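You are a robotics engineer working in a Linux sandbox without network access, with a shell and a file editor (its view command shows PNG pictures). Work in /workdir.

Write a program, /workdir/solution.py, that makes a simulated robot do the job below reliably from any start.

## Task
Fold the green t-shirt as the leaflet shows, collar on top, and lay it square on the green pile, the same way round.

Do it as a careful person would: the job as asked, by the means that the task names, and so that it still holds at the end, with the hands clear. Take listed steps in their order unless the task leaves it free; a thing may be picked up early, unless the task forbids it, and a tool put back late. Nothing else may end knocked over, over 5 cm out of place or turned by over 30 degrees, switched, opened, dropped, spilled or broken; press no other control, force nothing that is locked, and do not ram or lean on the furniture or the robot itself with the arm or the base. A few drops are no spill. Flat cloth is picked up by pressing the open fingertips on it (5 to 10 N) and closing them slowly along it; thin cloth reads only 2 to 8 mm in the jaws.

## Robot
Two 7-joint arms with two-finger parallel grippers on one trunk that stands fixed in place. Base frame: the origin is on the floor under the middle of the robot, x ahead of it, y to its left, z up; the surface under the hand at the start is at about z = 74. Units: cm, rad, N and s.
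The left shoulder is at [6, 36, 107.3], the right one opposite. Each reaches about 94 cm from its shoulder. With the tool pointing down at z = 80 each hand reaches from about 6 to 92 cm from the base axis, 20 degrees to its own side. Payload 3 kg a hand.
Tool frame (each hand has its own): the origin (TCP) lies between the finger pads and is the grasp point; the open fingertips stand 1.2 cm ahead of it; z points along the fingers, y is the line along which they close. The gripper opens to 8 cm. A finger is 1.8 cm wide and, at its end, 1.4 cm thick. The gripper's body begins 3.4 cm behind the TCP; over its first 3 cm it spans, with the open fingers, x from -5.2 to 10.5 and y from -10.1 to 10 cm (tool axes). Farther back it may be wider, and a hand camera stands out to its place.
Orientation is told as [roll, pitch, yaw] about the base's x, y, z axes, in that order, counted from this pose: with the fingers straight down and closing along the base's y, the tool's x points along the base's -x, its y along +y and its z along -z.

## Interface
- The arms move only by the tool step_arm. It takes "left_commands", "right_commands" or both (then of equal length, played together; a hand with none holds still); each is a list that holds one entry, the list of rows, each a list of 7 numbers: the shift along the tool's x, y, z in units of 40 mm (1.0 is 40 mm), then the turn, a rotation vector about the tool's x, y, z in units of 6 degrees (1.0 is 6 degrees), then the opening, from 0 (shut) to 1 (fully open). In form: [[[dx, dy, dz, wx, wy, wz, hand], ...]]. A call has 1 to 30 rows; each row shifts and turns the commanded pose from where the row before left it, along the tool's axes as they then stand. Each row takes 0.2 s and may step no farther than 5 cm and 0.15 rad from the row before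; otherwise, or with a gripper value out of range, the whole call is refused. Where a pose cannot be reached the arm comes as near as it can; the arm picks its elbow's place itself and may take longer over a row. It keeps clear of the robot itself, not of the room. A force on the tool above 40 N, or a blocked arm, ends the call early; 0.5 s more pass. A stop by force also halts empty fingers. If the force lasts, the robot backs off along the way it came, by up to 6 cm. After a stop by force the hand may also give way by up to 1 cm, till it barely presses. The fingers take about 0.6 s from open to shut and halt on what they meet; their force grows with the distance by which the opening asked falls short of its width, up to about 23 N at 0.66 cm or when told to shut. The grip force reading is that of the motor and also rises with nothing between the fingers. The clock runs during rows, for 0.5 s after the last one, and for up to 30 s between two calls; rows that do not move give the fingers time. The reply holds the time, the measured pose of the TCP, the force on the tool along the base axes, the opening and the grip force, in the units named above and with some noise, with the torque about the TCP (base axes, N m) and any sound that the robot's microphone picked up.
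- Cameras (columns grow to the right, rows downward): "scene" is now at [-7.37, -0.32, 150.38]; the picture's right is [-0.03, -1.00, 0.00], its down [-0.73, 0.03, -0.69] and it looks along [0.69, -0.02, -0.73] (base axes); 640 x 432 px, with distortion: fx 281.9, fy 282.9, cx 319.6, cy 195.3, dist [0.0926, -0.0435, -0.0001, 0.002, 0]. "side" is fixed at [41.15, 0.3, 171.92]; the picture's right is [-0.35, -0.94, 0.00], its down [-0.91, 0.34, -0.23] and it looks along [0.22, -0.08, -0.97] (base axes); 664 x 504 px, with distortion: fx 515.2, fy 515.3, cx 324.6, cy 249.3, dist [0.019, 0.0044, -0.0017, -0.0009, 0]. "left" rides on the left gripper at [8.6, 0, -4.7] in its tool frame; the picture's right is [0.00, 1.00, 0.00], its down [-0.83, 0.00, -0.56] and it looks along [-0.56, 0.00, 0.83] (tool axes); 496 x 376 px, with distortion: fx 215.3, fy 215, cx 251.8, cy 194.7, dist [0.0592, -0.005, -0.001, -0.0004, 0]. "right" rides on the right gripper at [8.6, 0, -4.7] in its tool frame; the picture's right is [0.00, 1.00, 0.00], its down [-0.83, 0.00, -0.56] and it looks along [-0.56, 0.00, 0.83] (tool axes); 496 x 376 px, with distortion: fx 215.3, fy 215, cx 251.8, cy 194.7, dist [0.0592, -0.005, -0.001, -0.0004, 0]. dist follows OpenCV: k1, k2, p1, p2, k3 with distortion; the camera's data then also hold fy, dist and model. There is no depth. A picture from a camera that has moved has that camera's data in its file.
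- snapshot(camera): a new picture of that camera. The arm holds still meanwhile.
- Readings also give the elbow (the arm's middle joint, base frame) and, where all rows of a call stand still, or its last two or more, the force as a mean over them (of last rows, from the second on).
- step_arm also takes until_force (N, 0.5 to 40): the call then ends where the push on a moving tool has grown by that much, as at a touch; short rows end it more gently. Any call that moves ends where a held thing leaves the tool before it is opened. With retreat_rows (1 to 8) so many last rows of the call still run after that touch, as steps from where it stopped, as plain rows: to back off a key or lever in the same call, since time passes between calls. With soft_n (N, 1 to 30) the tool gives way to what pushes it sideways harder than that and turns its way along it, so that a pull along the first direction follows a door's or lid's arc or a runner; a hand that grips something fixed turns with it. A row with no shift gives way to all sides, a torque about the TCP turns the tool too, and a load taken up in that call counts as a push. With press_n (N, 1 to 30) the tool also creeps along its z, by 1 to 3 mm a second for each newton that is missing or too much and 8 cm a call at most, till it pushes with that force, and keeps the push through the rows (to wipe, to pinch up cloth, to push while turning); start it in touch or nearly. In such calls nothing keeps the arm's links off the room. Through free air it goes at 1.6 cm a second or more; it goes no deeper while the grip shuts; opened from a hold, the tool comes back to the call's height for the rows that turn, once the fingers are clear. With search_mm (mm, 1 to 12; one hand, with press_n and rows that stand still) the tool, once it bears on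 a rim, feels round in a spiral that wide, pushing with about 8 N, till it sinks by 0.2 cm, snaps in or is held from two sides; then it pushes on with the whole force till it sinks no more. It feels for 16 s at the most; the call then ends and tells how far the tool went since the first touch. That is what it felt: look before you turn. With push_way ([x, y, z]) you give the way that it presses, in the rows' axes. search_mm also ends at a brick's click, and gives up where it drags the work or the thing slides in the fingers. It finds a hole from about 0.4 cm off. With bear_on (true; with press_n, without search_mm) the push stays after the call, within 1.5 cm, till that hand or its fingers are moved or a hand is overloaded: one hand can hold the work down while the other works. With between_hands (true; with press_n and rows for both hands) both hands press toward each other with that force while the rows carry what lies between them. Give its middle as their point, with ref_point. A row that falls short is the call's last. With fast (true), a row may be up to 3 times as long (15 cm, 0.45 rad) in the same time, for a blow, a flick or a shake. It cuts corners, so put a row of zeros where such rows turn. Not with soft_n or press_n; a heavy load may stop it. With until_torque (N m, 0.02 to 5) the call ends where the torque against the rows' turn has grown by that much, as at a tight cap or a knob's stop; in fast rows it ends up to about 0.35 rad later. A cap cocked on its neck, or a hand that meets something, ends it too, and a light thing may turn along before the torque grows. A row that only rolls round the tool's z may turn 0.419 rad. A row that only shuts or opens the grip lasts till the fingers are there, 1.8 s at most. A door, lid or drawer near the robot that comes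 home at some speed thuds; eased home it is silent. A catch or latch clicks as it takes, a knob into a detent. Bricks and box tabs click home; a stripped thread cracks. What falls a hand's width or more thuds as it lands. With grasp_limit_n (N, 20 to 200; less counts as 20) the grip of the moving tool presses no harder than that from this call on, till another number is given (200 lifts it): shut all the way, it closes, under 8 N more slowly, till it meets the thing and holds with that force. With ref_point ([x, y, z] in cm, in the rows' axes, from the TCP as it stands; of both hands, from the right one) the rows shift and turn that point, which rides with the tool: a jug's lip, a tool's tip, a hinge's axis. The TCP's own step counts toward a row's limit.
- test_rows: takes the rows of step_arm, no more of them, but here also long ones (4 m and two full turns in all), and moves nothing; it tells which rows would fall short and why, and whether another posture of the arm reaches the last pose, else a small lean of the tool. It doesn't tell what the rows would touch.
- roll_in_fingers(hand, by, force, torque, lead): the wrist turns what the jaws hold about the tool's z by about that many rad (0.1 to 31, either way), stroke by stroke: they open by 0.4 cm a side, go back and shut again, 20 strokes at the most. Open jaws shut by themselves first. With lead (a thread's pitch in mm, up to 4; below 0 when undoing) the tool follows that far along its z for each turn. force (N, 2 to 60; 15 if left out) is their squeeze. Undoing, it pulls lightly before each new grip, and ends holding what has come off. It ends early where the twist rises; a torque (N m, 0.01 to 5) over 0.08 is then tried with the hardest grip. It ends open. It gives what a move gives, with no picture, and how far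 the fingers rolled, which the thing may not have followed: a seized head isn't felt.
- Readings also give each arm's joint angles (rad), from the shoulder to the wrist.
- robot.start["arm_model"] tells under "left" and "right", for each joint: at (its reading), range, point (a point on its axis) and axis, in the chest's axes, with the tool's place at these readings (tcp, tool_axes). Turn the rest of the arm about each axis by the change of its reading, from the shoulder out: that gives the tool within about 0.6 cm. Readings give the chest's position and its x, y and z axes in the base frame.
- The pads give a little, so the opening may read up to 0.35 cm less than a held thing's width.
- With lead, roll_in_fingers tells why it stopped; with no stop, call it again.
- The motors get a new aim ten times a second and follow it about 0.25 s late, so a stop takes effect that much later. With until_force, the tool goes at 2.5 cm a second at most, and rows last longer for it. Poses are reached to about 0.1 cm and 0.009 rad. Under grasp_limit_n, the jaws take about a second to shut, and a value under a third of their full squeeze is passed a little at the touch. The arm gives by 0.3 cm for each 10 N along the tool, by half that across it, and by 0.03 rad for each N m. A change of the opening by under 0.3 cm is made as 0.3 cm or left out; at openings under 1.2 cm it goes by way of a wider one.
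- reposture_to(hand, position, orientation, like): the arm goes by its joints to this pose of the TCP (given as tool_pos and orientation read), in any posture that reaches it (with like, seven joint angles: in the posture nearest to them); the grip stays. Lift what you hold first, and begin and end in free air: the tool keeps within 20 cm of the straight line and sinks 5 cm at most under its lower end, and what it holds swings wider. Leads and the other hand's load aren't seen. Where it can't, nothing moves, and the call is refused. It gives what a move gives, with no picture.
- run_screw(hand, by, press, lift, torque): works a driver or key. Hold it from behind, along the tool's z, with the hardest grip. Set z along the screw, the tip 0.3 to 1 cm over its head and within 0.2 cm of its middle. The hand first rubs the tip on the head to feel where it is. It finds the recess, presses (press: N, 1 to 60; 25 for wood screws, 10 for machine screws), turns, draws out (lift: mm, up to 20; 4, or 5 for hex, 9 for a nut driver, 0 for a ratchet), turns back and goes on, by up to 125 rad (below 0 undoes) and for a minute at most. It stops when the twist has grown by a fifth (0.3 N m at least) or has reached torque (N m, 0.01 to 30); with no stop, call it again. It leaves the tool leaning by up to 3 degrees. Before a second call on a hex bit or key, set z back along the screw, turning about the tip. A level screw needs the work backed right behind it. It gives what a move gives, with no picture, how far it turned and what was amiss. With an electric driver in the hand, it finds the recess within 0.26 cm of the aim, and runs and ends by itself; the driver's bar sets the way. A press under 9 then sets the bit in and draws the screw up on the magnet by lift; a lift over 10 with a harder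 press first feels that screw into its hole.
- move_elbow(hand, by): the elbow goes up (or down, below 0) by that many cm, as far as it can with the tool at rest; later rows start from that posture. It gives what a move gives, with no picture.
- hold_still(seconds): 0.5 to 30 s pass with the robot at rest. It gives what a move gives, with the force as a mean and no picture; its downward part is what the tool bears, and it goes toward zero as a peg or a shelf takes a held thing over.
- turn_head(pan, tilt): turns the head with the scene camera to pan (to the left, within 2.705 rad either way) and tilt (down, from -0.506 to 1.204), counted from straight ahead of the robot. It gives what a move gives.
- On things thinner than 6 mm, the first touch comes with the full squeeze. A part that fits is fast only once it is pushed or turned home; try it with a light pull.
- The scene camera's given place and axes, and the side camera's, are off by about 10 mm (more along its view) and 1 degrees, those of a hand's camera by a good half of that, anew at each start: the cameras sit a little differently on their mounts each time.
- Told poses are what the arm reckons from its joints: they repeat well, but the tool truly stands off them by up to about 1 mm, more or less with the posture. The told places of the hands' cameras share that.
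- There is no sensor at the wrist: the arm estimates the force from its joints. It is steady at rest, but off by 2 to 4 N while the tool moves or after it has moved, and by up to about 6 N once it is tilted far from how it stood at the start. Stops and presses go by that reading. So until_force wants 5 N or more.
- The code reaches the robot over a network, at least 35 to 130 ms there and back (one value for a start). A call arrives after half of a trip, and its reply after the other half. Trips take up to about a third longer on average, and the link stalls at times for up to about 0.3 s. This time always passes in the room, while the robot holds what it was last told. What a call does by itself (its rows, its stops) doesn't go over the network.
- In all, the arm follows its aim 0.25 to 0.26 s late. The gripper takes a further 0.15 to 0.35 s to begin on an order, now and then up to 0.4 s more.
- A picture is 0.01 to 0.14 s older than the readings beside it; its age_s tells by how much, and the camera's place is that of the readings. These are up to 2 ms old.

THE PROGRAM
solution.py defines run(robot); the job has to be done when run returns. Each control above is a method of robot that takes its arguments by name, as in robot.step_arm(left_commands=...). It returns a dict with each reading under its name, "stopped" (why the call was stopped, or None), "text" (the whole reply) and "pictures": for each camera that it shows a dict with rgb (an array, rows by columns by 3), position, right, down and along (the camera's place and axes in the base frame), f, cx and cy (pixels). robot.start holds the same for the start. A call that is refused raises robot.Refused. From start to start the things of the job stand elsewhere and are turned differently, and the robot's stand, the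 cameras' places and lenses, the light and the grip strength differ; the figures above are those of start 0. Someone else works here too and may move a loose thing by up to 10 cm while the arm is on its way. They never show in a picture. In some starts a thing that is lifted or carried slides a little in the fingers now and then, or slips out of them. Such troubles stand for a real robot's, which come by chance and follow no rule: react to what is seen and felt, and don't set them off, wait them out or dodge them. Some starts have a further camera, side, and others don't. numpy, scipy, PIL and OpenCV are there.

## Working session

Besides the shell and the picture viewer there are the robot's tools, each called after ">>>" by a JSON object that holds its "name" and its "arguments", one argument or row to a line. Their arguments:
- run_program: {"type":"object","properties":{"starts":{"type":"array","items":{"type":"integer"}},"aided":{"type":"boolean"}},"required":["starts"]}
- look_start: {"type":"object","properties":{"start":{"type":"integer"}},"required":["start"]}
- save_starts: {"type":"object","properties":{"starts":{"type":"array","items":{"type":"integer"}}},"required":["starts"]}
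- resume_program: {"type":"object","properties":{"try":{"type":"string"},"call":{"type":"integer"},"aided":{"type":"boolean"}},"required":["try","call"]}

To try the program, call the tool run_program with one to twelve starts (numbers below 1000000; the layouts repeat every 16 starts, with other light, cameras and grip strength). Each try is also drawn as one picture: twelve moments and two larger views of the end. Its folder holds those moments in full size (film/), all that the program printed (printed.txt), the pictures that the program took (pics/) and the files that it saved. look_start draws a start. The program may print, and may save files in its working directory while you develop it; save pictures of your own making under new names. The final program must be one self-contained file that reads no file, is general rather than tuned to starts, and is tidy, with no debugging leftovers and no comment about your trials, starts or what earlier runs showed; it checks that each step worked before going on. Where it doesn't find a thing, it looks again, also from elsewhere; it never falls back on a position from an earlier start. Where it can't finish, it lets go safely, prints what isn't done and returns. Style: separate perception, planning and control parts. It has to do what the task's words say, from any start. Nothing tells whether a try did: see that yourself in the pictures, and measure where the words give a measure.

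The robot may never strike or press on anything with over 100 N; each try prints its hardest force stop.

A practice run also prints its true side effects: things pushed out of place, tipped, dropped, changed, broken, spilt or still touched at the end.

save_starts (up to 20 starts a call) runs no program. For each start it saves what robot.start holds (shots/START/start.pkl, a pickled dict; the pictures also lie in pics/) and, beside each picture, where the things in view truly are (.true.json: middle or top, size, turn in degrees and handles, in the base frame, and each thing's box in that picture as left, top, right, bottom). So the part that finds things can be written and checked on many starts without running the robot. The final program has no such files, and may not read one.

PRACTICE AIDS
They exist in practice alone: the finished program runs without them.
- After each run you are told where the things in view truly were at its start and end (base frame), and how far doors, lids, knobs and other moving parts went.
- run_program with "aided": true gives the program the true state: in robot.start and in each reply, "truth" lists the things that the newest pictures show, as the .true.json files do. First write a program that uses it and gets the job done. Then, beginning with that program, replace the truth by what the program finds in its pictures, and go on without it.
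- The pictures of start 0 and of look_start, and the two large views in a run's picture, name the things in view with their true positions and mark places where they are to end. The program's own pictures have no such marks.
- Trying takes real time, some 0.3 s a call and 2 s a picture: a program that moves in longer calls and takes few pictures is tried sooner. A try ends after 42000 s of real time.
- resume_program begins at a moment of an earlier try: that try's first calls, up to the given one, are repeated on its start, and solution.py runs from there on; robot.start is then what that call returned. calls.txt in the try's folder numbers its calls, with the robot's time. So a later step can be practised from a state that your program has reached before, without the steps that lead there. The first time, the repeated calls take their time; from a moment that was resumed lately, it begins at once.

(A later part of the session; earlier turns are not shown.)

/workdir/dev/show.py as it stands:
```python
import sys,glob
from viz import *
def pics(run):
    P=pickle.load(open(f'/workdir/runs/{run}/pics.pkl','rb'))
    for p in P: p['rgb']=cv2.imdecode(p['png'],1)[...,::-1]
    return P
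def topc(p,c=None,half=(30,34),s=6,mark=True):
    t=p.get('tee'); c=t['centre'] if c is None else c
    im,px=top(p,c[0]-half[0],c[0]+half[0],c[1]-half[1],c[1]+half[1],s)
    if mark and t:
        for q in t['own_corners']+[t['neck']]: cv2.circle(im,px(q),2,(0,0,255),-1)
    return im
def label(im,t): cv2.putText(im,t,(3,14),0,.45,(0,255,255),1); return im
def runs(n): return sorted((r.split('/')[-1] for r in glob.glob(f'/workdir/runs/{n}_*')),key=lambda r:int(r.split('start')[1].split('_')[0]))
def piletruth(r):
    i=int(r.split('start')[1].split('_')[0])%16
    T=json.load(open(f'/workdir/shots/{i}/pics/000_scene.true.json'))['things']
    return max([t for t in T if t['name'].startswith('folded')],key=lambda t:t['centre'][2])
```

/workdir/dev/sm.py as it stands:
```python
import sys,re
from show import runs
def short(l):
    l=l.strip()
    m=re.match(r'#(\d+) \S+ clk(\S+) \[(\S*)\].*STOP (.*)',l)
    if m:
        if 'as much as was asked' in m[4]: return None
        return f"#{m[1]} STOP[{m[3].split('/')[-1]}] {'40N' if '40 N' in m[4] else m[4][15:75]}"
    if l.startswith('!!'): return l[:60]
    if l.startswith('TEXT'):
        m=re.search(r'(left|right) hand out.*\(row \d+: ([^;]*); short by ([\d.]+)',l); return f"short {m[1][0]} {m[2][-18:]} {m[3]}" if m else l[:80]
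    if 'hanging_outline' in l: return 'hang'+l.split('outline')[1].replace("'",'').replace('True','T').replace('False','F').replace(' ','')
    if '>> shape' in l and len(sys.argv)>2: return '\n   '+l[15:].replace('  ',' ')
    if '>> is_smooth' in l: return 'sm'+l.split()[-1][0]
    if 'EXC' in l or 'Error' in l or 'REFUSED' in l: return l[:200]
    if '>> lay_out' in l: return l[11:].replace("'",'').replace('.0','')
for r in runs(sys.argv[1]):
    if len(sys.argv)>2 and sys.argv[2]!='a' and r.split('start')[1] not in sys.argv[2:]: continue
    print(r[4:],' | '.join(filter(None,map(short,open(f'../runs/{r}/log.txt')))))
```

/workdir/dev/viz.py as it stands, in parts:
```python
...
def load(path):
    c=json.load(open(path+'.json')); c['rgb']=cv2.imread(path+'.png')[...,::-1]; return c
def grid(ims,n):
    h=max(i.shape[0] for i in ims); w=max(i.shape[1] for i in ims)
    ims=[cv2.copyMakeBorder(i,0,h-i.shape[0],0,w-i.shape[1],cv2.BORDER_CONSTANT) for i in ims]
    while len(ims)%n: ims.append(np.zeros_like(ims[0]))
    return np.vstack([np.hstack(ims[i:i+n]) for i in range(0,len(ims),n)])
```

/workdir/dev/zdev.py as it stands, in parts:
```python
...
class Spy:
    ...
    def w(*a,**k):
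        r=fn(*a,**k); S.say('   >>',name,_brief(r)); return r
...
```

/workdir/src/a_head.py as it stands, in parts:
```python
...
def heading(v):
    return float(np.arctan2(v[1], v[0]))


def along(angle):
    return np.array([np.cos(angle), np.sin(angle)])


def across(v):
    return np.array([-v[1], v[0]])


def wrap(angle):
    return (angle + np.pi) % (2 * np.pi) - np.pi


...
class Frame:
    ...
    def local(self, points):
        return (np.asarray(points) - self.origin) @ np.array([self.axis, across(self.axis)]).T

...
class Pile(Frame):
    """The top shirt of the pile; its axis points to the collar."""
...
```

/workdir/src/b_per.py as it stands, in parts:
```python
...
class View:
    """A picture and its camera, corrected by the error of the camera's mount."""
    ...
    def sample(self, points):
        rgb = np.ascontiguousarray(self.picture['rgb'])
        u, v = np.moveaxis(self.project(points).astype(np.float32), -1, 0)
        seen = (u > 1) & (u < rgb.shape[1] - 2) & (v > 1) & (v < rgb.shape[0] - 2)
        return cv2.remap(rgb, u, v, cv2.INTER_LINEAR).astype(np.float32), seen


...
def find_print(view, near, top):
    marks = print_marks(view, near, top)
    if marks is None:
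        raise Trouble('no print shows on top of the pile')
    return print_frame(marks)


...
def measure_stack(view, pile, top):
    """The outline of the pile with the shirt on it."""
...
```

>>> {"name": "run_program", "arguments": {
  "starts": [48,57,36,33,34,51,53,38,39,26,27,47],
  "aided": true
}}

```text
start 48: the program ran to its end; ended at 576 s after 300 calls; force stops 0; side effects: none; picture: runs/023_start48/film.png
truly, at the start (base frame, cm): green t-shirt middle [60.9, -0.6, 76.8], its own corners (two of the hem, then the upper outer ends) [[58.2, -6.6, 74.2], [67.3, -5.0, 74.2], [70.4, -2.3, 74.1], [52.1, -3.9, 74.1]], the middle of its top edge [64.2, 9.0, 74.2], 20% lying open; folded green t-shirt middle [48.6, -24.8, 77.1], turned -64.0 degrees; folded green t-shirt middle [49.8, -25.3, 75.0], turned -67.0 degrees; t-shirt leaflet middle [92.0, -3.5, 87.3], turned -91.0 degrees
truly, at the end (base frame, cm): green t-shirt middle [47.8, -25.4, 79.6], its own corners (two of the hem, then the upper outer ends) [[52.4, -19.7, 78.8], [53.8, -27.3, 79.8], [53.4, -25.3, 79.6], [50.7, -23.7, 79.2]], the middle of its top edge [58.7, -18.4, 77.7], 29% lying open; folded green t-shirt middle [48.6, -24.8, 77.1], turned -64.0 degrees; folded green t-shirt middle [49.8, -25.3, 75.0], turned -67.0 degrees

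start 57: the program ran to its end; ended at 838 s after 443 calls; force stops 1, the hardest at 40 N; side effects: none; picture: runs/023_start57/film.png
truly, at the start (base frame, cm): green t-shirt middle [53.7, 4.2, 76.8], its own corners (two of the hem, then the upper outer ends) [[52.0, -2.1, 74.2], [60.7, 0.9, 74.2], [63.4, 3.9, 74.1], [45.5, -0.3, 74.1]], the middle of its top edge [55.6, 14.2, 74.2], 20% lying open; folded green t-shirt middle [48.3, -39.0, 77.1], turned -108.0 degrees; folded green t-shirt middle [48.9, -39.9, 75.0], turned -111.0 degrees; t-shirt leaflet middle [86.3, -2.8, 87.3], turned -108.0 degrees
truly, at the end (base frame, cm): green t-shirt middle [47.7, -33.9, 79.6], its own corners (two of the hem, then the upper outer ends) [[54.0, -31.7, 79.5], [50.2, -39.1, 79.4], [54.1, -36.8, 79.0], [55.7, -35.2, 78.4]], the middle of its top edge [58.9, -38.3, 78.3], 29% lying open; folded green t-shirt middle [49.1, -34.3, 77.1], turned -104.0 degrees; folded green t-shirt middle [49.8, -35.4, 75.0], turned -107.0 degrees

start 36: the program ran to its end; ended at 720 s after 396 calls; force stops 1, the hardest at 40 N; side effects: none; picture: runs/023_start36/film.png
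truly, at the start (base frame, cm): green t-shirt middle [59.9, 23.0, 76.8], its own corners (two of the hem, then the upper outer ends) [[59.0, 16.5, 74.2], [67.3, 20.5, 74.2], [69.5, 23.9, 74.1], [52.4, 17.5, 74.1]], the middle of its top edge [60.6, 33.1, 74.2], 20% lying open; folded green t-shirt middle [47.4, -2.2, 77.1], turned -108.0 degrees; t-shirt leaflet middle [80.4, 8.7, 87.3], turned -96.0 degrees; folded green t-shirt middle [48.0, -3.2, 75.0], turned -110.0 degrees
truly, at the end (base frame, cm): green t-shirt middle [45.8, -2.4, 79.4], its own corners (two of the hem, then the upper outer ends) [[53.8, -2.4, 78.5], [49.2, -10.9, 78.6], [53.6, -2.0, 80.0], [54.5, -2.2, 78.6]], the middle of its top edge [57.2, -7.9, 78.3], 29% lying open; folded green t-shirt middle [47.0, -2.8, 77.1], turned -113.0 degrees; folded green t-shirt middle [47.4, -2.6, 75.0], turned -113.0 degrees

start 33: the program ran to its end; ended at 482 s after 263 calls; force stops 1, the hardest at 47 N; side effects: none; picture: runs/023_start33/film.png
truly, at the start (base frame, cm): green t-shirt middle [70.0, 15.3, 76.8], its own corners (two of the hem, then the upper outer ends) [[70.2, 8.8, 74.2], [77.7, 14.1, 74.2], [79.3, 17.9, 74.1], [63.5, 8.6, 74.1]], the middle of its top edge [68.9, 25.5, 74.2], 21% lying open; folded green t-shirt middle [66.6, -20.5, 77.1], turned -93.0 degrees; folded green t-shirt middle [67.6, -21.7, 75.0], turned -95.0 degrees
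truly, at the end (base frame, cm): green t-shirt middle [64.6, -20.6, 79.4], its own corners (two of the hem, then the upper outer ends) [[71.7, -17.5, 78.6], [70.3, -23.9, 79.9], [69.5, -16.6, 80.0], [69.5, -26.6, 79.1]], the middle of its top edge [76.6, -19.4, 78.3], 29% lying open; folded green t-shirt middle [65.9, -20.6, 77.1], turned -88.0 degrees; folded green t-shirt middle [66.9, -21.2, 75.0], turned -89.0 degrees

start 34: the program ran to its end; ended at 930 s after 458 calls; force stops 0; side effects: none; picture: runs/023_start34/film.png
truly, at the start (base frame, cm): green t-shirt middle [52.1, 21.4, 76.8], its own corners (two of the hem, then the upper outer ends) [[49.1, 15.6, 74.2], [58.3, 16.7, 74.2], [61.5, 19.2, 74.1], [43.2, 18.7, 74.1]], the middle of its top edge [56.0, 30.8, 74.2], 20% lying open; folded green t-shirt middle [42.7, -4.1, 77.1], turned -84.0 degrees; t-shirt leaflet middle [84.3, 21.6, 87.3], turned -82.0 degrees; folded green t-shirt middle [44.1, -4.4, 75.0], turned -87.0 degrees
truly, at the end (base frame, cm): green t-shirt middle [42.6, -5.1, 79.6], its own corners (two of the hem, then the upper outer ends) [[50.7, -1.7, 78.6], [49.4, -9.4, 79.0], [44.7, -11.0, 80.0], [47.3, -0.4, 79.2]], the middle of its top edge [54.6, -5.2, 78.3], 28% lying open; folded green t-shirt middle [43.5, -4.5, 77.1], turned -87.0 degrees; folded green t-shirt middle [45.3, -4.3, 75.0], turned -88.0 degrees

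start 51: the program ran to its end; ended at 252 s after 148 calls; force stops 1, the hardest at 45 N; side effects: none; picture: runs/023_start51/film.png
truly, at the start (base frame, cm): green t-shirt middle [68.4, 25.9, 76.8], its own corners (two of the hem, then the upper outer ends) [[64.9, 20.3, 74.2], [74.1, 20.6, 74.2], [77.6, 22.7, 74.1], [59.3, 24.0, 74.1]], the middle of its top edge [73.2, 34.8, 74.2], 21% lying open; folded green t-shirt middle [59.6, -4.9, 77.1], turned -107.0 degrees; folded green t-shirt middle [60.2, -5.9, 75.0], turned -110.0 degrees; t-shirt leaflet middle [91.8, 11.0, 87.3], turned -80.0 degrees
truly, at the end (base frame, cm): green t-shirt middle [71.9, -4.9, 79.8], its own corners (two of the hem, then the upper outer ends) [[70.3, -5.2, 78.3], [64.3, -6.5, 78.3], [66.4, -4.3, 79.6], [76.7, -1.5, 74.1]], the middle of its top edge [67.6, -9.2, 78.3], 18% lying open; folded green t-shirt middle [60.5, -6.4, 77.1], turned -111.0 degrees; folded green t-shirt middle [61.5, -6.7, 75.0], turned -110.0 degrees; t-shirt leaflet middle [91.8, 11.0, 87.3], turned -80.0 degrees

start 53: the program ran to its end; ended at 690 s after 380 calls; force stops 0; side effects: none; picture: runs/023_start53/film.png
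truly, at the start (base frame, cm): green t-shirt middle [44.9, 14.8, 76.8], its own corners (two of the hem, then the upper outer ends) [[44.8, 8.3, 74.2], [52.5, 13.2, 74.2], [54.4, 16.8, 74.1], [38.1, 8.5, 74.1]], the middle of its top edge [44.5, 25.0, 74.2], 21% lying open; folded green t-shirt middle [35.5, -25.5, 77.1], turned -83.0 degrees; folded green t-shirt middle [36.9, -25.8, 75.0], turned -86.0 degrees
truly, at the end (base frame, cm): green t-shirt middle [35.4, -25.7, 79.7], its own corners (two of the hem, then the upper outer ends) [[42.4, -21.6, 78.7], [39.6, -29.3, 78.6], [40.8, -30.3, 78.3], [40.6, -19.7, 79.6]], the middle of its top edge [48.6, -25.3, 78.3], 26% lying open; folded green t-shirt middle [38.9, -25.6, 77.1], turned -85.0 degrees; folded green t-shirt middle [40.3, -24.9, 75.0], turned -85.0 degrees

start 38: the program ran to its end; ended at 417 s after 230 calls; force stops 0; side effects: none; picture: runs/023_start38/film.png
truly, at the start (base frame, cm): green t-shirt middle [49.8, 7.7, 76.8], its own corners (two of the hem, then the upper outer ends) [[48.2, 1.3, 74.2], [56.9, 4.5, 74.2], [59.5, 7.6, 74.1], [41.7, 3.0, 74.1]], the middle of its top edge [51.5, 17.7, 74.2], 20% lying open; folded green t-shirt middle [51.1, -32.0, 77.1], turned -91.0 degrees; folded green t-shirt middle [52.1, -33.0, 75.0], turned -94.0 degrees; t-shirt leaflet middle [81.3, 3.4, 87.3], turned -88.0 degrees
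truly, at the end (base frame, cm): green t-shirt middle [49.7, -32.2, 79.5], its own corners (two of the hem, then the upper outer ends) [[56.5, -28.4, 79.3], [56.2, -36.8, 79.5], [52.9, -34.7, 79.8], [54.0, -36.0, 79.5]], the middle of its top edge [61.9, -32.4, 78.3], 28% lying open; folded green t-shirt middle [51.1, -32.0, 77.1], turned -91.0 degrees; folded green t-shirt middle [52.1, -33.0, 75.0], turned -94.0 degrees

start 39: the program ran to its end; ended at 225 s after 125 calls; force stops 0; side effects: none; picture: runs/023_start39/film.png
truly, at the start (base frame, cm): green t-shirt middle [58.2, 27.1, 76.8], its own corners (two of the hem, then the upper outer ends) [[54.3, 21.8, 74.2], [63.5, 21.5, 74.2], [67.1, 23.4, 74.1], [48.9, 25.8, 74.1]], the middle of its top edge [63.5, 35.8, 74.2], 20% lying open; folded green t-shirt middle [50.5, -7.4, 77.1], turned -76.0 degrees; folded green t-shirt middle [51.9, -7.3, 75.0], turned -79.0 degrees; t-shirt leaflet middle [83.8, 14.3, 87.3], turned -77.0 degrees
truly, at the end (base frame, cm): green t-shirt middle [49.6, -8.4, 79.6], its own corners (two of the hem, then the upper outer ends) [[52.9, -5.9, 79.4], [56.7, -13.1, 78.9], [54.0, -2.7, 79.4], [54.8, -12.0, 79.6]], the middle of its top edge [61.9, -6.8, 78.3], 28% lying open; folded green t-shirt middle [50.7, -7.8, 77.1], turned -79.0 degrees; folded green t-shirt middle [52.3, -6.8, 75.0], turned -79.0 degrees

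start 26: the program ran to its end; ended at 612 s after 328 calls; force stops 0; side effects: none; picture: runs/023_start26/film.png
truly, at the start (base frame, cm): green t-shirt middle [68.8, 15.4, 76.8], its own corners (two of the hem, then the upper outer ends) [[68.1, 8.9, 74.2], [76.3, 13.1, 74.2], [78.4, 16.5, 74.1], [61.4, 9.7, 74.1]], the middle of its top edge [69.3, 25.5, 74.2], 20% lying open; folded green t-shirt middle [53.8, -17.2, 77.1], turned -75.0 degrees; folded green t-shirt middle [55.1, -17.0, 75.0], turned -78.0 degrees; t-shirt leaflet middle [90.8, 8.0, 87.3], turned -88.0 degrees
truly, at the end (base frame, cm): green t-shirt middle [52.9, -17.7, 79.5], its own corners (two of the hem, then the upper outer ends) [[58.9, -12.0, 79.1], [58.9, -20.5, 79.7], [59.2, -16.0, 79.4], [58.8, -20.1, 79.4]], the middle of its top edge [65.2, -15.3, 78.3], 29% lying open; folded green t-shirt middle [54.2, -17.3, 77.1], turned -76.0 degrees; folded green t-shirt middle [55.5, -16.4, 75.0], turned -77.0 degrees

start 27: the program ran to its end; ended at 315 s after 182 calls; force stops 0; side effects: none; picture: runs/023_start27/film.png
truly, at the start (base frame, cm): green t-shirt middle [42.3, 25.7, 76.8], its own corners (two of the hem, then the upper outer ends) [[39.9, 19.6, 74.2], [48.9, 21.6, 74.2], [51.9, 24.3, 74.1], [33.7, 22.1, 74.1]], the middle of its top edge [45.3, 35.4, 74.2], 20% lying open; t-shirt leaflet middle [74.8, 20.5, 87.3], turned -81.0 degrees; folded green t-shirt middle [36.9, -5.8, 77.1], turned -106.0 degrees; folded green t-shirt middle [37.6, -6.9, 75.0], turned -109.0 degrees
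truly, at the end (base frame, cm): green t-shirt middle [34.4, -6.0, 79.6], its own corners (two of the hem, then the upper outer ends) [[40.6, -5.2, 78.6], [34.0, -12.2, 79.3], [36.9, -11.1, 78.3], [42.3, -4.6, 78.2]], the middle of its top edge [46.6, -12.2, 78.1], 30% lying open; folded green t-shirt middle [36.2, -6.4, 77.1], turned -111.0 degrees; folded green t-shirt middle [36.7, -6.3, 75.0], turned -112.0 degrees

start 47: the program ran to its end; ended at 540 s after 282 calls; force stops 0; side effects: none; picture: runs/023_start47/film.png
truly, at the start (base frame, cm): green t-shirt middle [59.3, -17.2, 76.8], its own corners (two of the hem, then the upper outer ends) [[56.7, -23.2, 74.2], [65.7, -21.6, 74.2], [68.8, -19.0, 74.1], [50.6, -20.4, 74.1]], the middle of its top edge [62.8, -7.6, 74.2], 20% lying open; folded green t-shirt middle [53.7, -43.9, 77.1], turned -108.0 degrees; folded green t-shirt middle [54.3, -44.9, 75.0], turned -110.0 degrees
truly, at the end (base frame, cm): green t-shirt middle [51.1, -42.8, 79.6], its own corners (two of the hem, then the upper outer ends) [[60.5, -41.1, 78.8], [53.2, -48.6, 78.9], [55.3, -48.7, 78.2], [55.9, -38.5, 79.3]], the middle of its top edge [63.7, -44.8, 78.5], 28% lying open; folded green t-shirt middle [53.2, -43.1, 77.1], turned -103.0 degrees; folded green t-shirt middle [53.6, -44.2, 75.0], turned -105.0 degrees
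```

```bash
cd /workdir/dev; python3 sm.py 023 | sed 's/TROUBLE //g; s/hang//g; s/ | / /g' | cut -c1-900; python3 fs.py 023 6 >/dev/null
```

```text
start26 [[72, 8], [56.2, -26.9]] (F,33,r) (T,36,l) smT !! INJECTED slip !! the shirt is not to be seen (F,29,l) (F,42,l) (F,31,r) (T,37,l) (F,31,l) (F,31,l) (F,33,r) (T,36,l) smT
start27 [[58, 2], [47.9, -32]] !! INJECTED slip (F,29,r) (T,35,r) smT
start33 [[75, 8], [62.4, -22.2]] (F,28,r) (T,34,l) smT !! INJECTED slip short r meet the other arm 1.6 #97 REFUSED reposture_to [set_down/clear_hands/fly] it found no way there; nothing moved #98 STOP[fly] 4 (left hand): the force on the tool passed its limit at 47  #99 REFUSED reposture_to [set_down/clear_hands/fly] it found no way there; nothing moved (F,30,r) (T,33,l) (F,32,r) (T,34,l) smT
start34 [[69, 2], [45.3, -34.1]] (T,34,r) smT !! INJECTED slip (F,25,l) (F,15,l) (F,18,l) (F,26,l) (F,21,l) (F,29,l) (F,18,l) (F,16,l) (F,22,l) (F,30,l) (F,24,l) (F,16,l) !! the shirt does not come to lie smooth and face do (F,33,l) (T,35,l) (F,31,r) (T,33,l) smT
start36 [[63, 2], [50.6, -30.7]] (T,34,r) smT !! the shirt does not lie square on the pile !! the shirt is not to be seen (F,31,l) (T,36,l) (F,28,l) (F,30,l) (T,30,l) #227 STOP[pinch] 40N (F,29,r) (T,31,l) !! the shirt does not come to lie smooth and face do (T,34,r) smT !! INJECTED redo
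start38 [[64, 0], [51, -32.1]] (T,35,l) !! INJECTED slip (F,31,l) (T,36,l) (F,29,l) (F,31,l) (F,36,r) (T,39,l) smT short l meet the other arm 1.2
start39 [[67, 2], [56.1, -30.9]] [[67, 2], [56.1, -30.9]] (T,34,r) smT
start47 [[70, 6], [54.6, -27.3]] (T,35,r) smT [[70, 6], [54.7, -27.4]] !! the shirt does not lie square on the pile !! the shirt is not to be seen (F,34,l) (T,36,r) (F,37,l) (F,31,l) (T,36,l) smT
start48 [[69, 10], [48.7, -24.8]] (F,24,r) (F,39,r) (F,31,r) (T,33,r) smT !! INJECTED redo !! the shirt is not to be seen short r meet the other arm 6.6 !! a move was cut short (out of reach) short l meet the other arm 1.6 (F,34,l) (F,41,l) (F,35,l) (T,34,l) smT
start51 [[74, 8], [50.9, -31.9]] (T,32,l) smT !! INJECTED slip #111 STOP[set_down] 6 (right hand): the force on the tool passed its limit at 45 short r meet the other arm 3.6 short l e arm is stretched 2.6 !! a move was cut short (out of reach) short l e arm is stretched 1.2 short l e arm is stretched 2.6 !! a move was cut short (out of reach) short l e arm is stretched 0.9 !! the pile cannot be pushed from any side
start53 [[62, 0], [41.2, -40.9]] (F,19,r) (F,22,r) (T,33,r) !! INJECTED slip (F,36,l) (T,35,l) (T,32,l) !! the hem does not lie open (F,31,l) (T,36,l) (F,29,l) (F,32,l) (F,34,r) (T,37,l) smT !! the shirt does not lie square on the pile
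start57 [[65, 4], [50.8, -31.4]] (T,35,r) smT #100 STOP[push_pile] 40N !! a move was cut short (stopped in row 7 (right han [[64, 0], [49.1, -34.2]] (F,27,r) (F,31,r) (F,25,r) (F,23,r) (F,24,r) (F,37,l) (T,38,r) smT !! the shirt does not lie square on the pile !! the shirt is not to be seen (F,34,l) (T,38,l) (F,32,l) (F,36,l) (F,38,r) (T,34,l) smT short l s at the shoulder) 3.3 !! INJECTED redo
```

View /tmp/a.png

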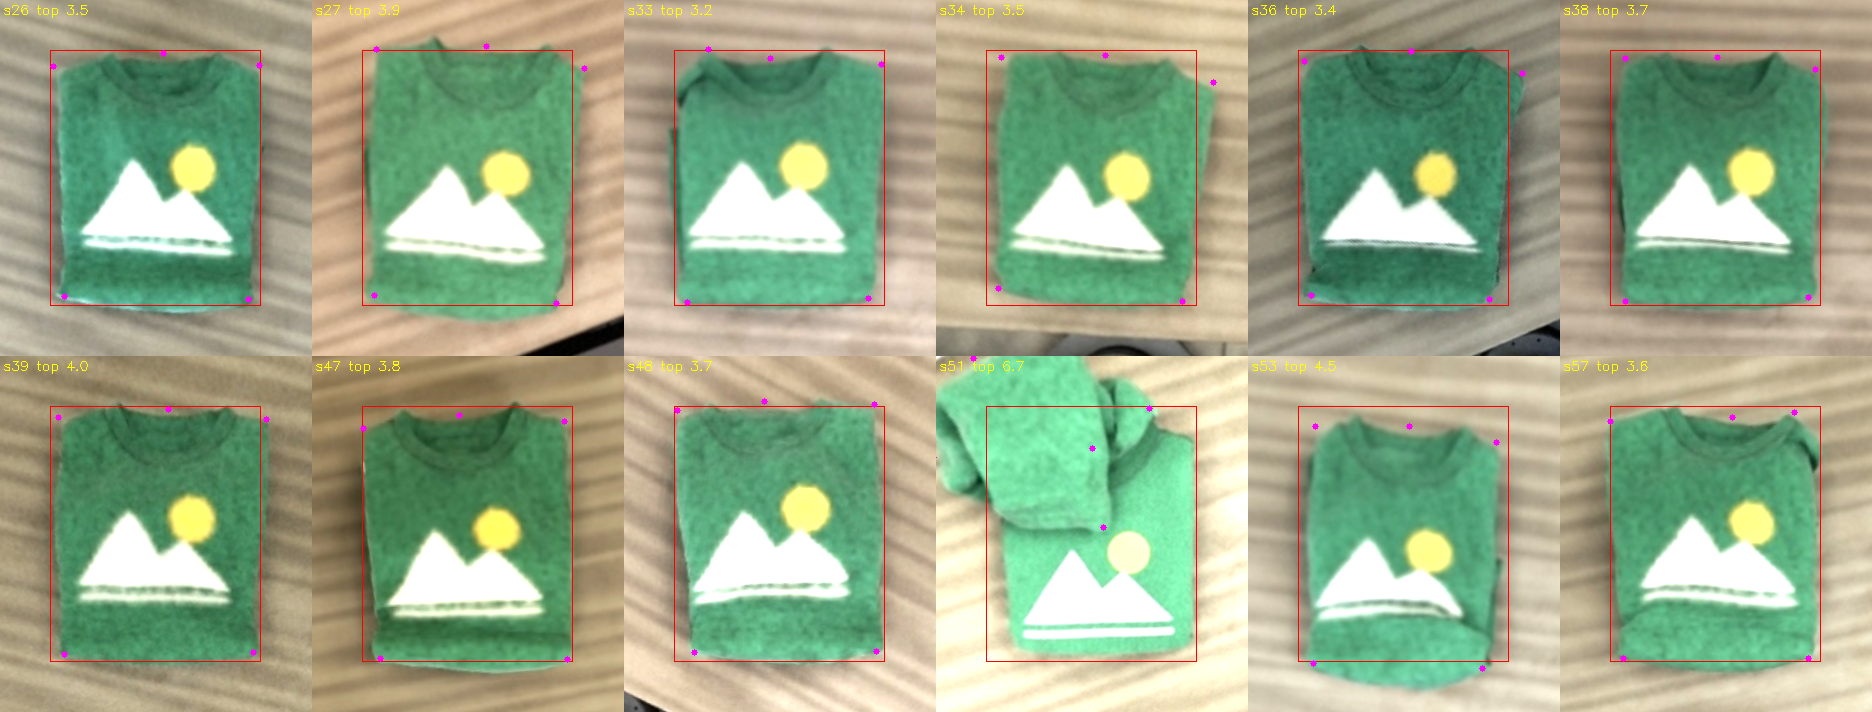

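```bash
cd /workdir/dev; cat > t16.py <<'EOF'
import sys,pickle,re
from show import *
exec(''.join(open(f'/workdir/src/{f}.py').read() for f in('a_head','b_per','c_plan')))
np.set_printoptions(precision=1,suppress=True,floatmode='fixed',sign=' ')
ims=[]
for r in runs(sys.argv[1]):
    A=pics(r); D=pickle.load(open(f'/workdir/runs/{r}/data.pkl','rb')); top=D['top']
    V=lambda p:View(p,p['cam'],p['mount'])
    for i,p in enumerate(A):
        if not p['tag'].endswith('check_stack'): continue
        q=[x for x in A[:i] if x['tag'].endswith('see_pile')][-1]
        top_=lambda q:max([x for x in q['truth'] if x['name'].startswith('folded')],key=lambda x:x['centre'][2])
        t=top_(q); pile=Pile(t['centre'][:2],along(np.radians(t['yaw']+90)),D['pile']['length'],D['pile']['width'])
        L=pile.local(measure_stack(V(p),pile,top)); out=np.r_[-L.min(0)-[pile.length/2,pile.width/2],L.max(0)-[pile.length/2,pile.width/2]]
        try: pr=find_print(V(p),pile.origin,top+2); a=f'{np.degrees(wrap(heading(pr.axis)-heading(pile.axis))):5.1f} {pile.local(pr.origin)}'
        except Trouble: a='none'
        c=pile.local(np.array(p['tee']['corners'])[:,:2]); c=c[np.argsort(np.arctan2(c[:,1],c[:,0]))]
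        print(r[9:],'out',out,'print',a,'true',c.round(1).tolist(),'moved',pile.local(top_(p)['centre'][:2]))
        if out.max()>2.3 or a=='none':
            cc=.1; u,w=np.meshgrid(np.arange(17,-17,-cc),np.arange(15,-15,-cc),indexing='ij'); pts=pile.origin+u[...,None]*pile.axis+w[...,None]*across(pile.axis)
            im=np.ascontiguousarray(np.clip(V(p).sample(np.insert(pts,2,79.3,axis=-1))[0][...,::-1]*1.25,0,255).astype(np.uint8)); px=lambda q:(int((15-q[1])/cc),int((17-q[0])/cc))
            cv2.rectangle(im,px((11.45,9.45)),px((-11.45,-9.45)),(0,0,255),1)
            for x in L[::2]: cv2.circle(im,px(x),1,(255,0,255),-1)
            ims.append(label(im,r[9:]))
cv2.imwrite('/tmp/a.png',grid(ims,6))
EOF
python3 t16.py 023; grep -v snap ../runs/023_start57/log.txt | grep -A9 '^#9[4-9] \|^#10[0-3] ' | sed -E 's/ [0-9]+s clk/ t/' | cut -c1-250 | head -24
```

```text
26 out [ 0.9  0.8  0.5  0.2] print -10.2 [-2.1 -1.0] true [[-10.8, -8.4], [10.2, -9.2], [9.8, 9.3], [-10.7, 8.2]] moved [ 0.0  0.0]
27 out [ 1.5  1.3  1.4  0.3] print  -8.3 [-2.5 -1.3] true [[-11.0, -8.1], [9.9, -10.3], [11.4, 8.3], [-10.5, 8.3]] moved [ 0.0  0.0]
33 out [ 1.0  0.6  0.8  0.8] print  -8.0 [-2.2  0.2] true [[-11.0, -8.0], [10.1, -9.3], [11.6, 6.2], [-11.4, 8.2]] moved [ 0.0  0.0]
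34 out [ 0.7  2.1  0.5 -0.3] print -10.2 [-2.6 -0.8] true [[-11.0, -8.3], [8.6, -11.0], [10.7, 8.2], [-10.0, 8.2]] moved [-0.1  0.0]
36 out [ 0.7  1.8  0.7 -0.2] print -13.9 [-2.2 -1.1] true [[-10.8, -8.3], [9.1, -10.9], [11.2, 7.4], [-10.2, 8.5]] moved [ 0.0  0.0]
36 out [ 0.8  1.6  1.2  0.1] print  -8.5 [-2.3 -0.8] true [[-10.9, -7.7], [9.4, -10.8], [10.3, 8.9], [-10.4, 8.2]] moved [ 0.0  0.0]
38 out [ 0.8  1.1  0.4  0.2] print  -9.1 [-2.2 -0.6] true [[-10.8, -8.4], [9.8, -9.0], [10.8, 8.1], [-11.1, 8.1]] moved [ 0.0  0.0]
39 out [ 0.7  1.5  0.7  0.1] print  -8.8 [-1.7 -0.8] true [[-10.8, -8.8], [10.2, -9.9], [10.3, 8.7], [-10.7, 8.3]] moved [ 0.0  0.0]
47 out [ 2.7  1.4  1.0 -0.2] print  -5.3 [-3.3 -0.4] true [[-11.5, -8.4], [9.4, -10.2], [10.1, 8.2], [-12.0, 7.1]] moved [ 0.0  0.0]
47 out [ 2.0  0.4  0.8  0.5] print  -6.6 [-3.1 -0.5] true [[-11.8, -8.9], [10.1, -8.8], [9.4, 9.3], [-11.5, 7.9]] moved [ 0.0  0.0]
48 out [ 1.2  1.3  0.9 -0.1] print  -7.8 [-2.0 -1.8] true [[-10.9, -8.0], [10.6, -9.8], [10.7, 8.2], [-11.1, 8.0]] moved [ 0.0  0.0]
48 out [ 0.6  0.5  1.1  0.6] print  -0.9 [-1.2 -0.1] true [[-10.6, -8.7], [11.6, -8.6], [11.1, 9.1], [-10.7, 7.7]] moved [ 0.0  0.0]
53 out [ 3.0 -0.0 -0.1 -0.1] print  -1.4 [-3.8  0.5] true [[-12.1, -7.1], [8.2, -8.4], [9.7, 7.7], [-11.5, 8.1]] moved [ 0.0  0.0]
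57 out [ 1.1  1.5  2.9  0.1] print -11.0 [-0.5 -0.6] true [[-9.9, -8.7], [9.7, -10.0], [10.9, 6.5], [-10.6, 7.9]] moved [ 0.0  0.0]
57 out [ 1.4  0.6  0.7  1.0] print -11.5 [-2.0 -1.2] true [[-11.2, -8.4], [10.9, -7.1], [10.1, 9.4], [-11.2, 8.3]] moved [ 0.0  0.0]
#94 t163.2 [fold_hem/see_packet/fly] reposture_to L[43.5,4.0,101.0] F[0.0,-0.3,-1.5] w3.0 q[0.5,0.0,0.1,2.2,0.2,1.2,0.6]
   >> shape Shape o[54.2  2.9] a2.8 w16.5 l22.7 sc0.13 sk0.00 out[[16.0, 8.2], [16.0, -8.3]]
#96 t165.6 [turn_over/check_pile/see_pile/fly]  L[42.0,53.9,108.1] F[0.6,0.5,-1.0] w8.01 q[0.0,-0.5,-0.5,2.5,-0.2,1.1,-0.0] R[45.2,-38.7,105.0] F[-0.4,-3.1,1.3] w8.01 q[-0.3,-0.3,0.2,2.4,0.1,1.3,-0.1]
   >> follow_pile Pile [ 48.3 -39. ] a-18.3 21.9x17.8
#98 test [turn_over/slide_pile/push_pile] every row is in reach
#99 t167.9 [turn_over/slide_pile/push_pile]  R[44.3,-51.1,78.0] F[-1.8,-0.2,-0.1] w8.01 q[-0.3,0.3,-0.1,2.7,0.1,0.2,-1.7]
#100 t169.8 [turn_over/slide_pile/push_pile]  R[46.4,-44.6,76.0] F[0.6,0.4,0.2] w8.01 q[-0.2,0.4,-0.0,2.6,0.1,0.1,-1.5] STOP stopped in row 7 (right hand): the force on the tool passed its limit at 40 N (the readings are from after the
   !! TROUBLE a move was cut short (stopped in row 7 (right hand): the force on the tool passed its limit at 40 N (the readings are from after the stop); the commanded pose is now the measured one)
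fold_and_stack: a move was cut short (stopped in row 7 (right hand): the force on the tool passed its limit at 40 N (the readings are from after the stop); the commanded pose is now the measured one)
#101 t171.0 [set_down/let_go]  L[42.0,54.0,108.1] F[-0.4,0.1,-0.7] w3.0 q[0.0,-0.5,-0.5,2.5,-0.2,1.1,-0.0] R[46.4,-44.6,76.0] F[0.6,0.7,0.1] w2.97 q[-0.2,0.4,-0.0,2.6,0.1,0.1,-1.5]
#102 t172.9 [set_down/let_go]  L[41.9,53.9,117.2] F[0.2,-0.6,-0.7] w3.0 q[0.0,-0.6,-0.4,2.3,-0.2,1.4,-0.0] R[46.5,-44.7,85.0] F[1.4,-1.2,1.4] w2.97 q[-0.1,0.1,-0.1,2.7,0.0,0.4,-1.5]
#103 t174.9 [set_down/clear_hands/fly]  L[42.0,53.9,108.1] F[-0.5,-0.3,0.6] w8.01 q[0.0,-0.5,-0.4,2.5,-0.2,1.1,-0.0] R[42.0,-54.0,108.0] F[1.0,-0.8,-0.6] w7.98 q[-0.5,-0.5,-0.0,2.5,-0.0,1.1,-0.2]
#104 t176.8 [make_room/check_pile/see_pile/fly]  R[45.3,-38.9,104.9] F[0.7,-1.4,-0.1] w7.98 q[-0.3,-0.3,0.2,2.4,0.0,1.3,-0.0]
   >> follow_pile Pile [ 49.1 -34.2] a-13.8 21.9x17.8
   >> lay_out ['[64.0, 0.0]', '[49.1, -34.2]']
#106 t178.3 [spread/draw_out/draw_out/find_heap]  R[42.0,-54.1,108.0] F[-0.2,0.9,1.0] w7.98 q[-0.4,-0.4,-0.0,2.5,-0.0,1.1,-0.2]
   >> middle [41.5, 1.9]
#108 t180.3 [spread/draw_out/draw_out/find_heap]  L[39.2,3.9,102.9] F[-0.7,1.5,-1.4] w8.01 q[0.6,-0.0,0.2,2.2,-0.0,1.3,0.0]
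   >> middle [43.1, 2.7]
#110 t182.0 [spread/draw_out/draw_out/pinch_by_touch]  L[43.2,2.8,84.2] F[-0.3,0.1,0.7] w8.01 q[0.6,0.3,0.1,2.4,-0.1,0.5,0.2]
#111 t184.9 [spread/draw_out/draw_out/pinch_by_touch]  L[43.2,2.8,78.4] F[0.2,-0.9,-0.2] w8.01 q[0.6,0.4,0.1,2.4,-0.1,0.3,0.2]
```

View /tmp/a.png

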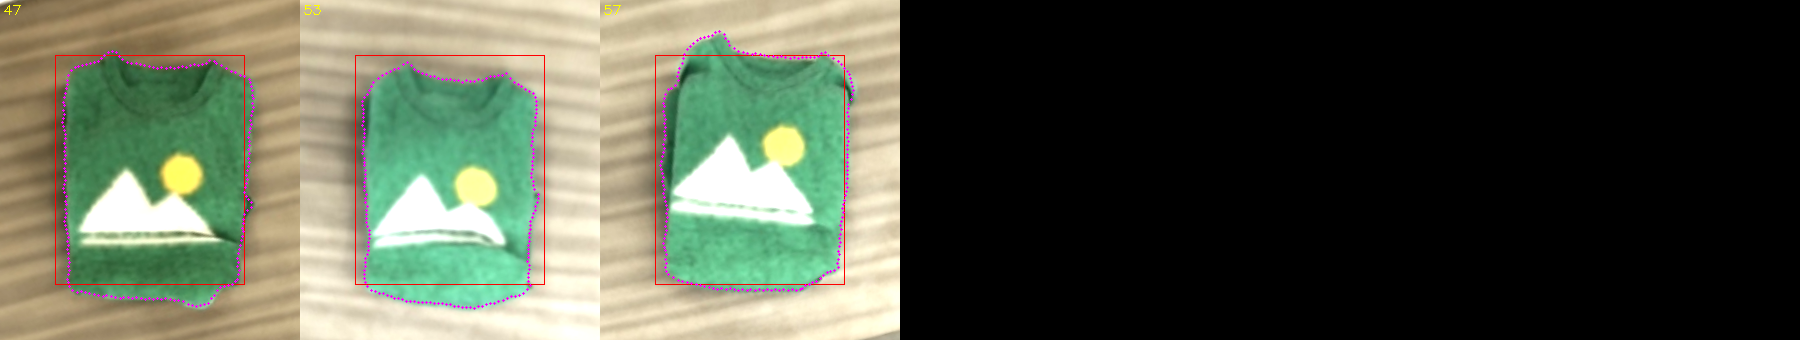

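```bash
cd /workdir/dev; cat > t17.py <<'EOF'
import sys,pickle,re
from show import *
exec(''.join(open(f'/workdir/src/{f}.py').read() for f in('a_head','b_per','c_plan')))
np.set_printoptions(precision=1,suppress=True,floatmode='fixed',sign=' ')
for run in sys.argv[1:]:
  for r in runs(run):
    A=pics(r); D=pickle.load(open(f'/workdir/runs/{r}/data.pkl','rb')); top=D['top']; log=open(f'/workdir/runs/{r}/log.txt').read().split('\n')
    V=lambda p:View(p,p['cam'],p['mount'])
    for i,p in enumerate(A):
        if not p['tag'].endswith('check_stack'): continue
        q=[x for x in A[:i] if x['tag'].endswith('see_pile')][-1]; k=[x for x in A[:i] if x['tag'].endswith('see_packet')][-1]
        top_=lambda q:max([x for x in q['truth'] if x['name'].startswith('folded')],key=lambda x:x['centre'][2])
        t=top_(q); pile=Pile(t['centre'][:2],along(np.radians(t['yaw']+90)),D['pile']['length'],D['pile']['width'])
        L=pile.local(measure_stack(V(p),pile,top)); near=-L[:,0].min()-pile.length/2
        ls=[l for l in log if l.startswith('#') and '[turn_over' in l and int(l[1:].split()[0])<p['n'] and ' L[' in l and ' R[' in l]
        g=[l for l in ls if 'turn_over/pinch]' in l][-2:]; lay=[l for l in ls if '[turn_over]' in l][-3]
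        f=lambda l:[(np.array(eval(a)),np.array(eval(b)),float(w)) for a,b,w in re.findall(r'[LR](\[\S+\]) F(\[\S+\]) w(\S+)',l)]
        a,b,c=f(g[0]),f(g[1]),f(lay); sh=[l for l in log if '>> shape' in l and log.index(l)<log.index(g[0])][-1]
        C=np.array(k['tee']['corners']); C=C[np.argsort(-C[:,0])][:2]; C=C[np.argsort(-C[:,1])]
        print(r[1:3],r[9:].ljust(2),f"near {near:.1f} neck {pile.local(p['tee']['neck'][:2])[0]:4.1f} w {b[0][2]:.2f} {b[1][2]:.2f} > {c[0][2]:.2f} {c[1][2]:.2f} Fz {a[0][1][2]:4.1f} {a[1][1][2]:4.1f} in {C[0,0]-b[0][0][0]:4.1f} {C[1,0]-b[1][0][0]:4.1f} y {C[0,1]-b[0][0][1]:4.1f} {b[1][0][1]-C[1,1]:4.1f} x {b[0][0][0]:.0f} top {k['tee']['top_z']-74:.1f}",' '.join(sh.split(']')[1].split()[:5]))
EOF
python3 t17.py 022 023
```

```text
22 18 near 0.8 neck 10.8 w 0.36 0.67 > 0.32 0.67 Fz  5.3  7.7 in  0.1  0.7 y  1.6  1.6 x 56 top 3.9 a-5.5 w17.8 l22.2 sc0.16 sk-0.05
22 20 near 1.8 neck 10.7 w 0.67 0.72 > 0.65 0.70 Fz  6.9  5.1 in  0.1  1.3 y  1.7  1.7 x 50 top 4.2 a-2.7 w18.2 l23.2 sc0.17 sk-0.08
22 22 near 1.0 neck 11.8 w 0.72 0.66 > 0.62 0.64 Fz  7.5  4.2 in  0.2  0.9 y  1.4  0.6 x 52 top 3.8 a-6.6 w17.3 l23.3 sc0.19 sk-0.07
22 23 near 0.9 neck  9.5 w 0.74 0.81 > 0.70 0.89 Fz  4.3  7.2 in  1.2  1.4 y  1.5  1.5 x 53 top 4.7 a-1.7 w17.4 l21.0 sc0.19 sk-0.04
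22 24 near 1.2 neck 10.6 w 0.63 0.70 > 0.53 0.68 Fz  5.0  2.6 in -0.2  1.5 y  1.7  0.6 x 44 top 4.1 a-2.6 w17.5 l22.7 sc0.28 sk-0.08
22 28 near 0.9 neck 11.0 w 0.65 0.70 > 0.61 0.70 Fz  4.6  3.5 in  0.2  0.6 y  1.3  1.5 x 55 top 4.6 a-1.2 w17.3 l22.8 sc0.13 sk-0.04
22 31 near 0.5 neck 12.1 w 0.40 0.68 > 0.36 0.68 Fz  3.4  3.0 in  0.2  0.8 y  0.8  1.4 x 60 top 3.7 a-3.2 w17.4 l23.7 sc0.16 sk-0.05
22 32 near 0.6 neck 11.8 w 0.47 0.68 > 0.46 0.70 Fz -1.2  3.2 in -0.5  1.4 y  1.2  0.8 x 58 top 4.3 a-1.1 w17.3 l23.0 sc0.13 sk-0.06
22 35 near 1.5 neck 11.4 w 0.62 0.66 > 0.55 0.66 Fz  4.5  4.5 in  0.1  1.0 y  1.6  1.4 x 63 top 4.5 a-4.7 w17.5 l22.7 sc0.22 sk-0.06
22 37 near 1.4 neck 11.3 w 0.43 0.65 > 0.41 0.62 Fz  7.2 10.0 in -0.3  1.3 y  1.3  1.7 x 50 top 4.0 a-0.6 w18.0 l22.8 sc0.28 sk-0.05
22 41 near 1.3 neck 10.6 w 0.54 0.66 > 0.54 0.67 Fz  5.1  3.8 in  0.2  1.3 y  1.5  1.7 x 53 top 4.5 a0.6 w17.2 l22.1 sc0.17 sk-0.07
22 45 near 1.1 neck 12.1 w 0.75 0.82 > 0.68 0.80 Fz  5.2  5.5 in  0.4  1.3 y  1.2  0.9 x 44 top 3.9 a-0.9 w17.6 l22.6 sc0.32 sk-0.06
23 26 near 0.9 neck 11.1 w 0.65 0.72 > 0.65 0.72 Fz  6.3  6.2 in -0.1  1.0 y  1.4  1.4 x 61 top 4.1 a-0.9 w17.0 l22.7 sc0.17 sk-0.04
23 27 near 1.5 neck 11.7 w 0.67 0.64 > 0.55 0.62 Fz  5.1  6.4 in  0.7 -0.2 y  0.9  1.1 x 47 top 4.4 a0.3 w17.2 l22.8 sc0.24 sk0.02
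23 33 near 1.0 neck 10.7 w 0.70 0.71 > 0.66 0.71 Fz  3.7  9.4 in  0.6  0.6 y  0.7  1.2 x 63 top 4.4 a1.0 w16.8 l22.8 sc0.15 sk-0.01
23 34 near 0.7 neck 10.9 w 0.44 0.55 > 0.44 0.55 Fz  1.3  5.1 in -0.2  0.9 y  1.0  1.5 x 58 top 4.3 a0.7 w16.7 l22.2 sc0.20 sk0.01
23 36 near 0.7 neck 11.0 w 0.45 0.66 > 0.39 0.61 Fz  1.0  6.5 in  0.1  0.5 y  1.2  1.8 x 52 top 4.7 a-1.5 w16.9 l22.4 sc0.25 sk-0.04
23 36 near 0.8 neck 11.4 w 0.59 0.56 > 0.56 0.55 Fz  2.7  2.7 in  1.3  0.5 y  0.9  1.1 x 51 top 3.7 a-0.7 w17.1 l22.9 sc0.19 sk0.03
23 38 near 0.8 neck 10.8 w 0.68 0.64 > 0.64 0.64 Fz  3.1  8.5 in  0.8  0.3 y  1.1  1.4 x 53 top 4.1 a0.9 w16.7 l22.6 sc0.18 sk0.00
23 39 near 0.7 neck 11.0 w 0.66 0.68 > 0.66 0.68 Fz  5.5  6.2 in -0.1  0.5 y  1.8  1.7 x 56 top 3.9 a-2.8 w17.2 l23.0 sc0.22 sk-0.04
23 47 near 2.7 neck 10.6 w 0.66 0.53 > 0.64 0.53 Fz  4.4  4.3 in  1.5  0.3 y  0.8  0.7 x 58 top 5.0 a-0.8 w16.8 l22.9 sc0.20 sk0.04
23 47 near 2.0 neck 10.5 w 0.70 0.68 > 0.66 0.66 Fz  1.2 11.1 in  0.8  1.4 y  1.3  1.5 x 58 top 4.3 a2.0 w16.5 l23.2 sc0.19 sk-0.03
23 48 near 1.2 neck 11.7 w 0.55 0.67 > 0.55 0.67 Fz  6.1  1.5 in  0.6  1.0 y  1.0  1.8 x 58 top 4.3 a-1.4 w17.2 l23.2 sc0.11 sk-0.01
23 48 near 0.6 neck 11.9 w 0.72 0.67 > 0.70 0.67 Fz  4.5  3.0 in  0.6  1.0 y  0.6  1.3 x 58 top 3.9 a-0.3 w16.7 l23.5 sc0.20 sk-0.03
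23 53 near 3.0 neck  9.6 w 0.85 0.83 > 0.78 0.83 Fz  5.2  0.3 in  1.5  2.1 y  1.2  0.9 x 49 top 4.5 a0.2 w15.6 l22.9 sc0.19 sk-0.03
23 57 near 1.1 neck 11.7 w 0.57 0.66 > 0.45 0.66 Fz  3.3  5.2 in  0.4  0.4 y  0.8  0.7 x 54 top 5.0 a-4.0 w16.9 l22.7 sc0.16 sk-0.03
23 57 near 1.4 neck 10.5 w 0.69 0.75 > 0.69 0.72 Fz  4.0  5.7 in  0.2  0.8 y  0.8  1.2 x 54 top 5.1 a-5.0 w17.7 l22.8 sc0.14 sk-0.01
```

```bash
cd /workdir/dev; f(){ grep -v snap ../runs/023_start$1/log.txt | grep -B$3 -m1 "$2" | sed -E 's/ q\[[^]]*\]//g; s/ [0-9]+s clk/ t/' | cut -c1-215; echo; }; f 36 '#227 ' 3; f 48 'meet the other' 5; f 38 'meet the other' 3; f 57 'at the shoulder' 3; cat vp.py | head -20; python3 vp.py 023 34,53 'stretch' 9 210
```

```text
   >> shape Shape o[46.5 10.4] a4.5 w33.1 l15.4 sc3.16 sk-0.03 out[[17.9, 27.8], [10.3, -18.0]]
#225 t402.4 [spread/lay_from_hem/pinch]  L[42.4,25.8,77.9] F[1.3,0.2,-0.9] w3.16 R[45.7,-4.0,78.1] F[0.4,0.1,-0.4] w3.2
#226 t403.8 [spread/lay_from_hem/pinch]  L[42.3,25.8,75.5] F[1.3,1.4,5.0] w3.16 R[45.7,-4.0,75.6] F[0.5,-0.6,5.7] w3.2
#227 t405.1 [spread/lay_from_hem/pinch]  L[42.3,25.8,75.5] F[-2.2,-0.2,4.9] w0.24 R[45.8,-3.9,75.6] F[0.3,0.7,2.7] w0.25 STOP stopped in row 1 (left hand): the force on the tool passed its limit at 40 N (the reading

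#165 t307.9 [spread/hang_by_sleeves/trail]  L[49.1,-4.0,129.9] F[0.3,0.0,0.4] w0.62
#166 t310.5 [spread/hang_by_sleeves/trail]  L[49.0,30.0,99.9] F[-0.6,-0.3,0.4] w0.62
#167 t312.5 [spread/hang_by_sleeves/take_end/fly]  R[46.7,2.0,101.1] F[0.1,2.9,-1.1] w7.97
   >> tip [46.2, 25.4]
#169 t314.9 [spread/hang_by_sleeves/take_end/pinch_by_touch]  R[46.3,19.4,93.5] F[-1.6,-0.4,0.9] w3.36
      TEXT ['right hand out of reach, approached as far as the arm can: row 4 (row 4: the arm would meet the other arm; short by 6.6 cm and 0.209 rad)']

#192 t343.5 [fold_side/turn_edge/let_go]  L[33.9,-0.7,76.5] F[1.0,0.5,-0.6] w2.96 R[62.1,-4.1,76.1] F[2.0,0.6,1.2] w3.04
#193 t344.7 [fold_side/turn_edge/let_go]  L[33.9,-0.6,85.5] F[3.0,2.8,-0.2] w2.96 R[62.1,-4.1,85.1] F[-0.1,0.0,-2.3] w3.04
#194 t345.6 [fold_side/see_spread/fly]  L[33.9,-0.6,88.6] F[1.8,-0.7,1.1] w2.96 R[62.1,-4.1,89.5] F[1.0,1.4,-1.8] w3.04
      TEXT ['left hand out of reach, approached as far as the arm can: row 1 (row 1: the arm would meet the other arm; short by 1.2 cm and 0.0 rad)']

#401 t755.0 [fold_side/turn_edge/let_go]  L[29.0,5.6,76.2] F[1.1,1.2,0.9] w2.97 R[62.3,-0.5,76.1] F[-0.6,-0.5,1.4] w2.94
#402 t756.1 [fold_side/turn_edge/let_go]  L[29.0,5.6,85.3] F[-0.4,-0.4,-1.6] w2.97 R[62.2,-0.5,85.2] F[1.4,-0.7,0.0] w2.94
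#403 t757.0 [fold_side/see_spread/fly]  L[29.0,5.8,86.1] F[0.1,0.0,-0.8] w2.97 R[62.3,-0.5,89.5] F[0.0,-1.1,-0.3] w2.94
      TEXT ['left hand out of reach, approached as far as the arm can: row 1 (row 1: joint 5, 6 at its end (1 is at the shoulder); short by 3.3 cm and 0.0 rad)']

"""vp.py RUN start[,start] tagregex [cols] -> top views of the program's pictures"""
import sys,re
from show import *
exec(''.join(open(f'../src/{f}.py').read() for f in('a_head','b_per','c_plan')))
ims=[]
for r in runs(sys.argv[1]):
    if sys.argv[2]!='a' and r.split('start')[1] not in sys.argv[2].split(','): continue
    for k,p in enumerate(pics(r)):
        if not re.search(sys.argv[3],p['tag']+' '+p['cam']): continue
        if len(sys.argv)>6 and p['n']>int(sys.argv[6]): continue
        t=p['tee']; v=View(p,p['cam'],p['mount']); c=np.array(t['centre'][:2]); cell=float(sys.argv[5]) if len(sys.argv)>5 else .25
        H=(28,30) if cell>.12 else (17,17)
        if 'stretch' in p['tag']:
            rd=p['reading']; x=rd['left_tool_pos'][0]; y=(rd['left_tool_pos'][1]+rd['right_tool_pos'][1])/2
            ch=Chart(v,(y-30,70),(y+30,126),x,cell,True); im=np.ascontiguousarray(ch.rgb.transpose(1,0,2)[::-1,::-1,::-1].astype(np.uint8)); px=lambda q:(int((y+30-q[1])/cell),int((126-q[2])/cell))
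        else:
            ch=Chart(v,c-H,c+H,74.6 if t['centre'][2]<78.5 else 79.5,cell); im=np.ascontiguousarray(ch.rgb[::-1,::-1,::-1].astype(np.uint8)); px=lambda q:(int((c[1]+H[1]-q[1])/cell),int((c[0]+H[0]-q[0])/cell))
        for j,q in enumerate(t['own_corners']+[t['neck']]): cv2.putText(im,'0123n'[j],(px(q)[0]-4,px(q)[1]+4),0,.42,(255,0,255),1)
        ims.append(label(im,f"s{r.split('start')[1]} #{p['n']} {p['tag'].split('/')[-1 if 'see_' not in p['tag'].split('/')[-1] else -2][:12]}"))
cv2.imwrite('/tmp/a.png',grid(ims,int(sys.argv[4]) if len(sys.argv)>4 else 8))
```

View /tmp/a.png

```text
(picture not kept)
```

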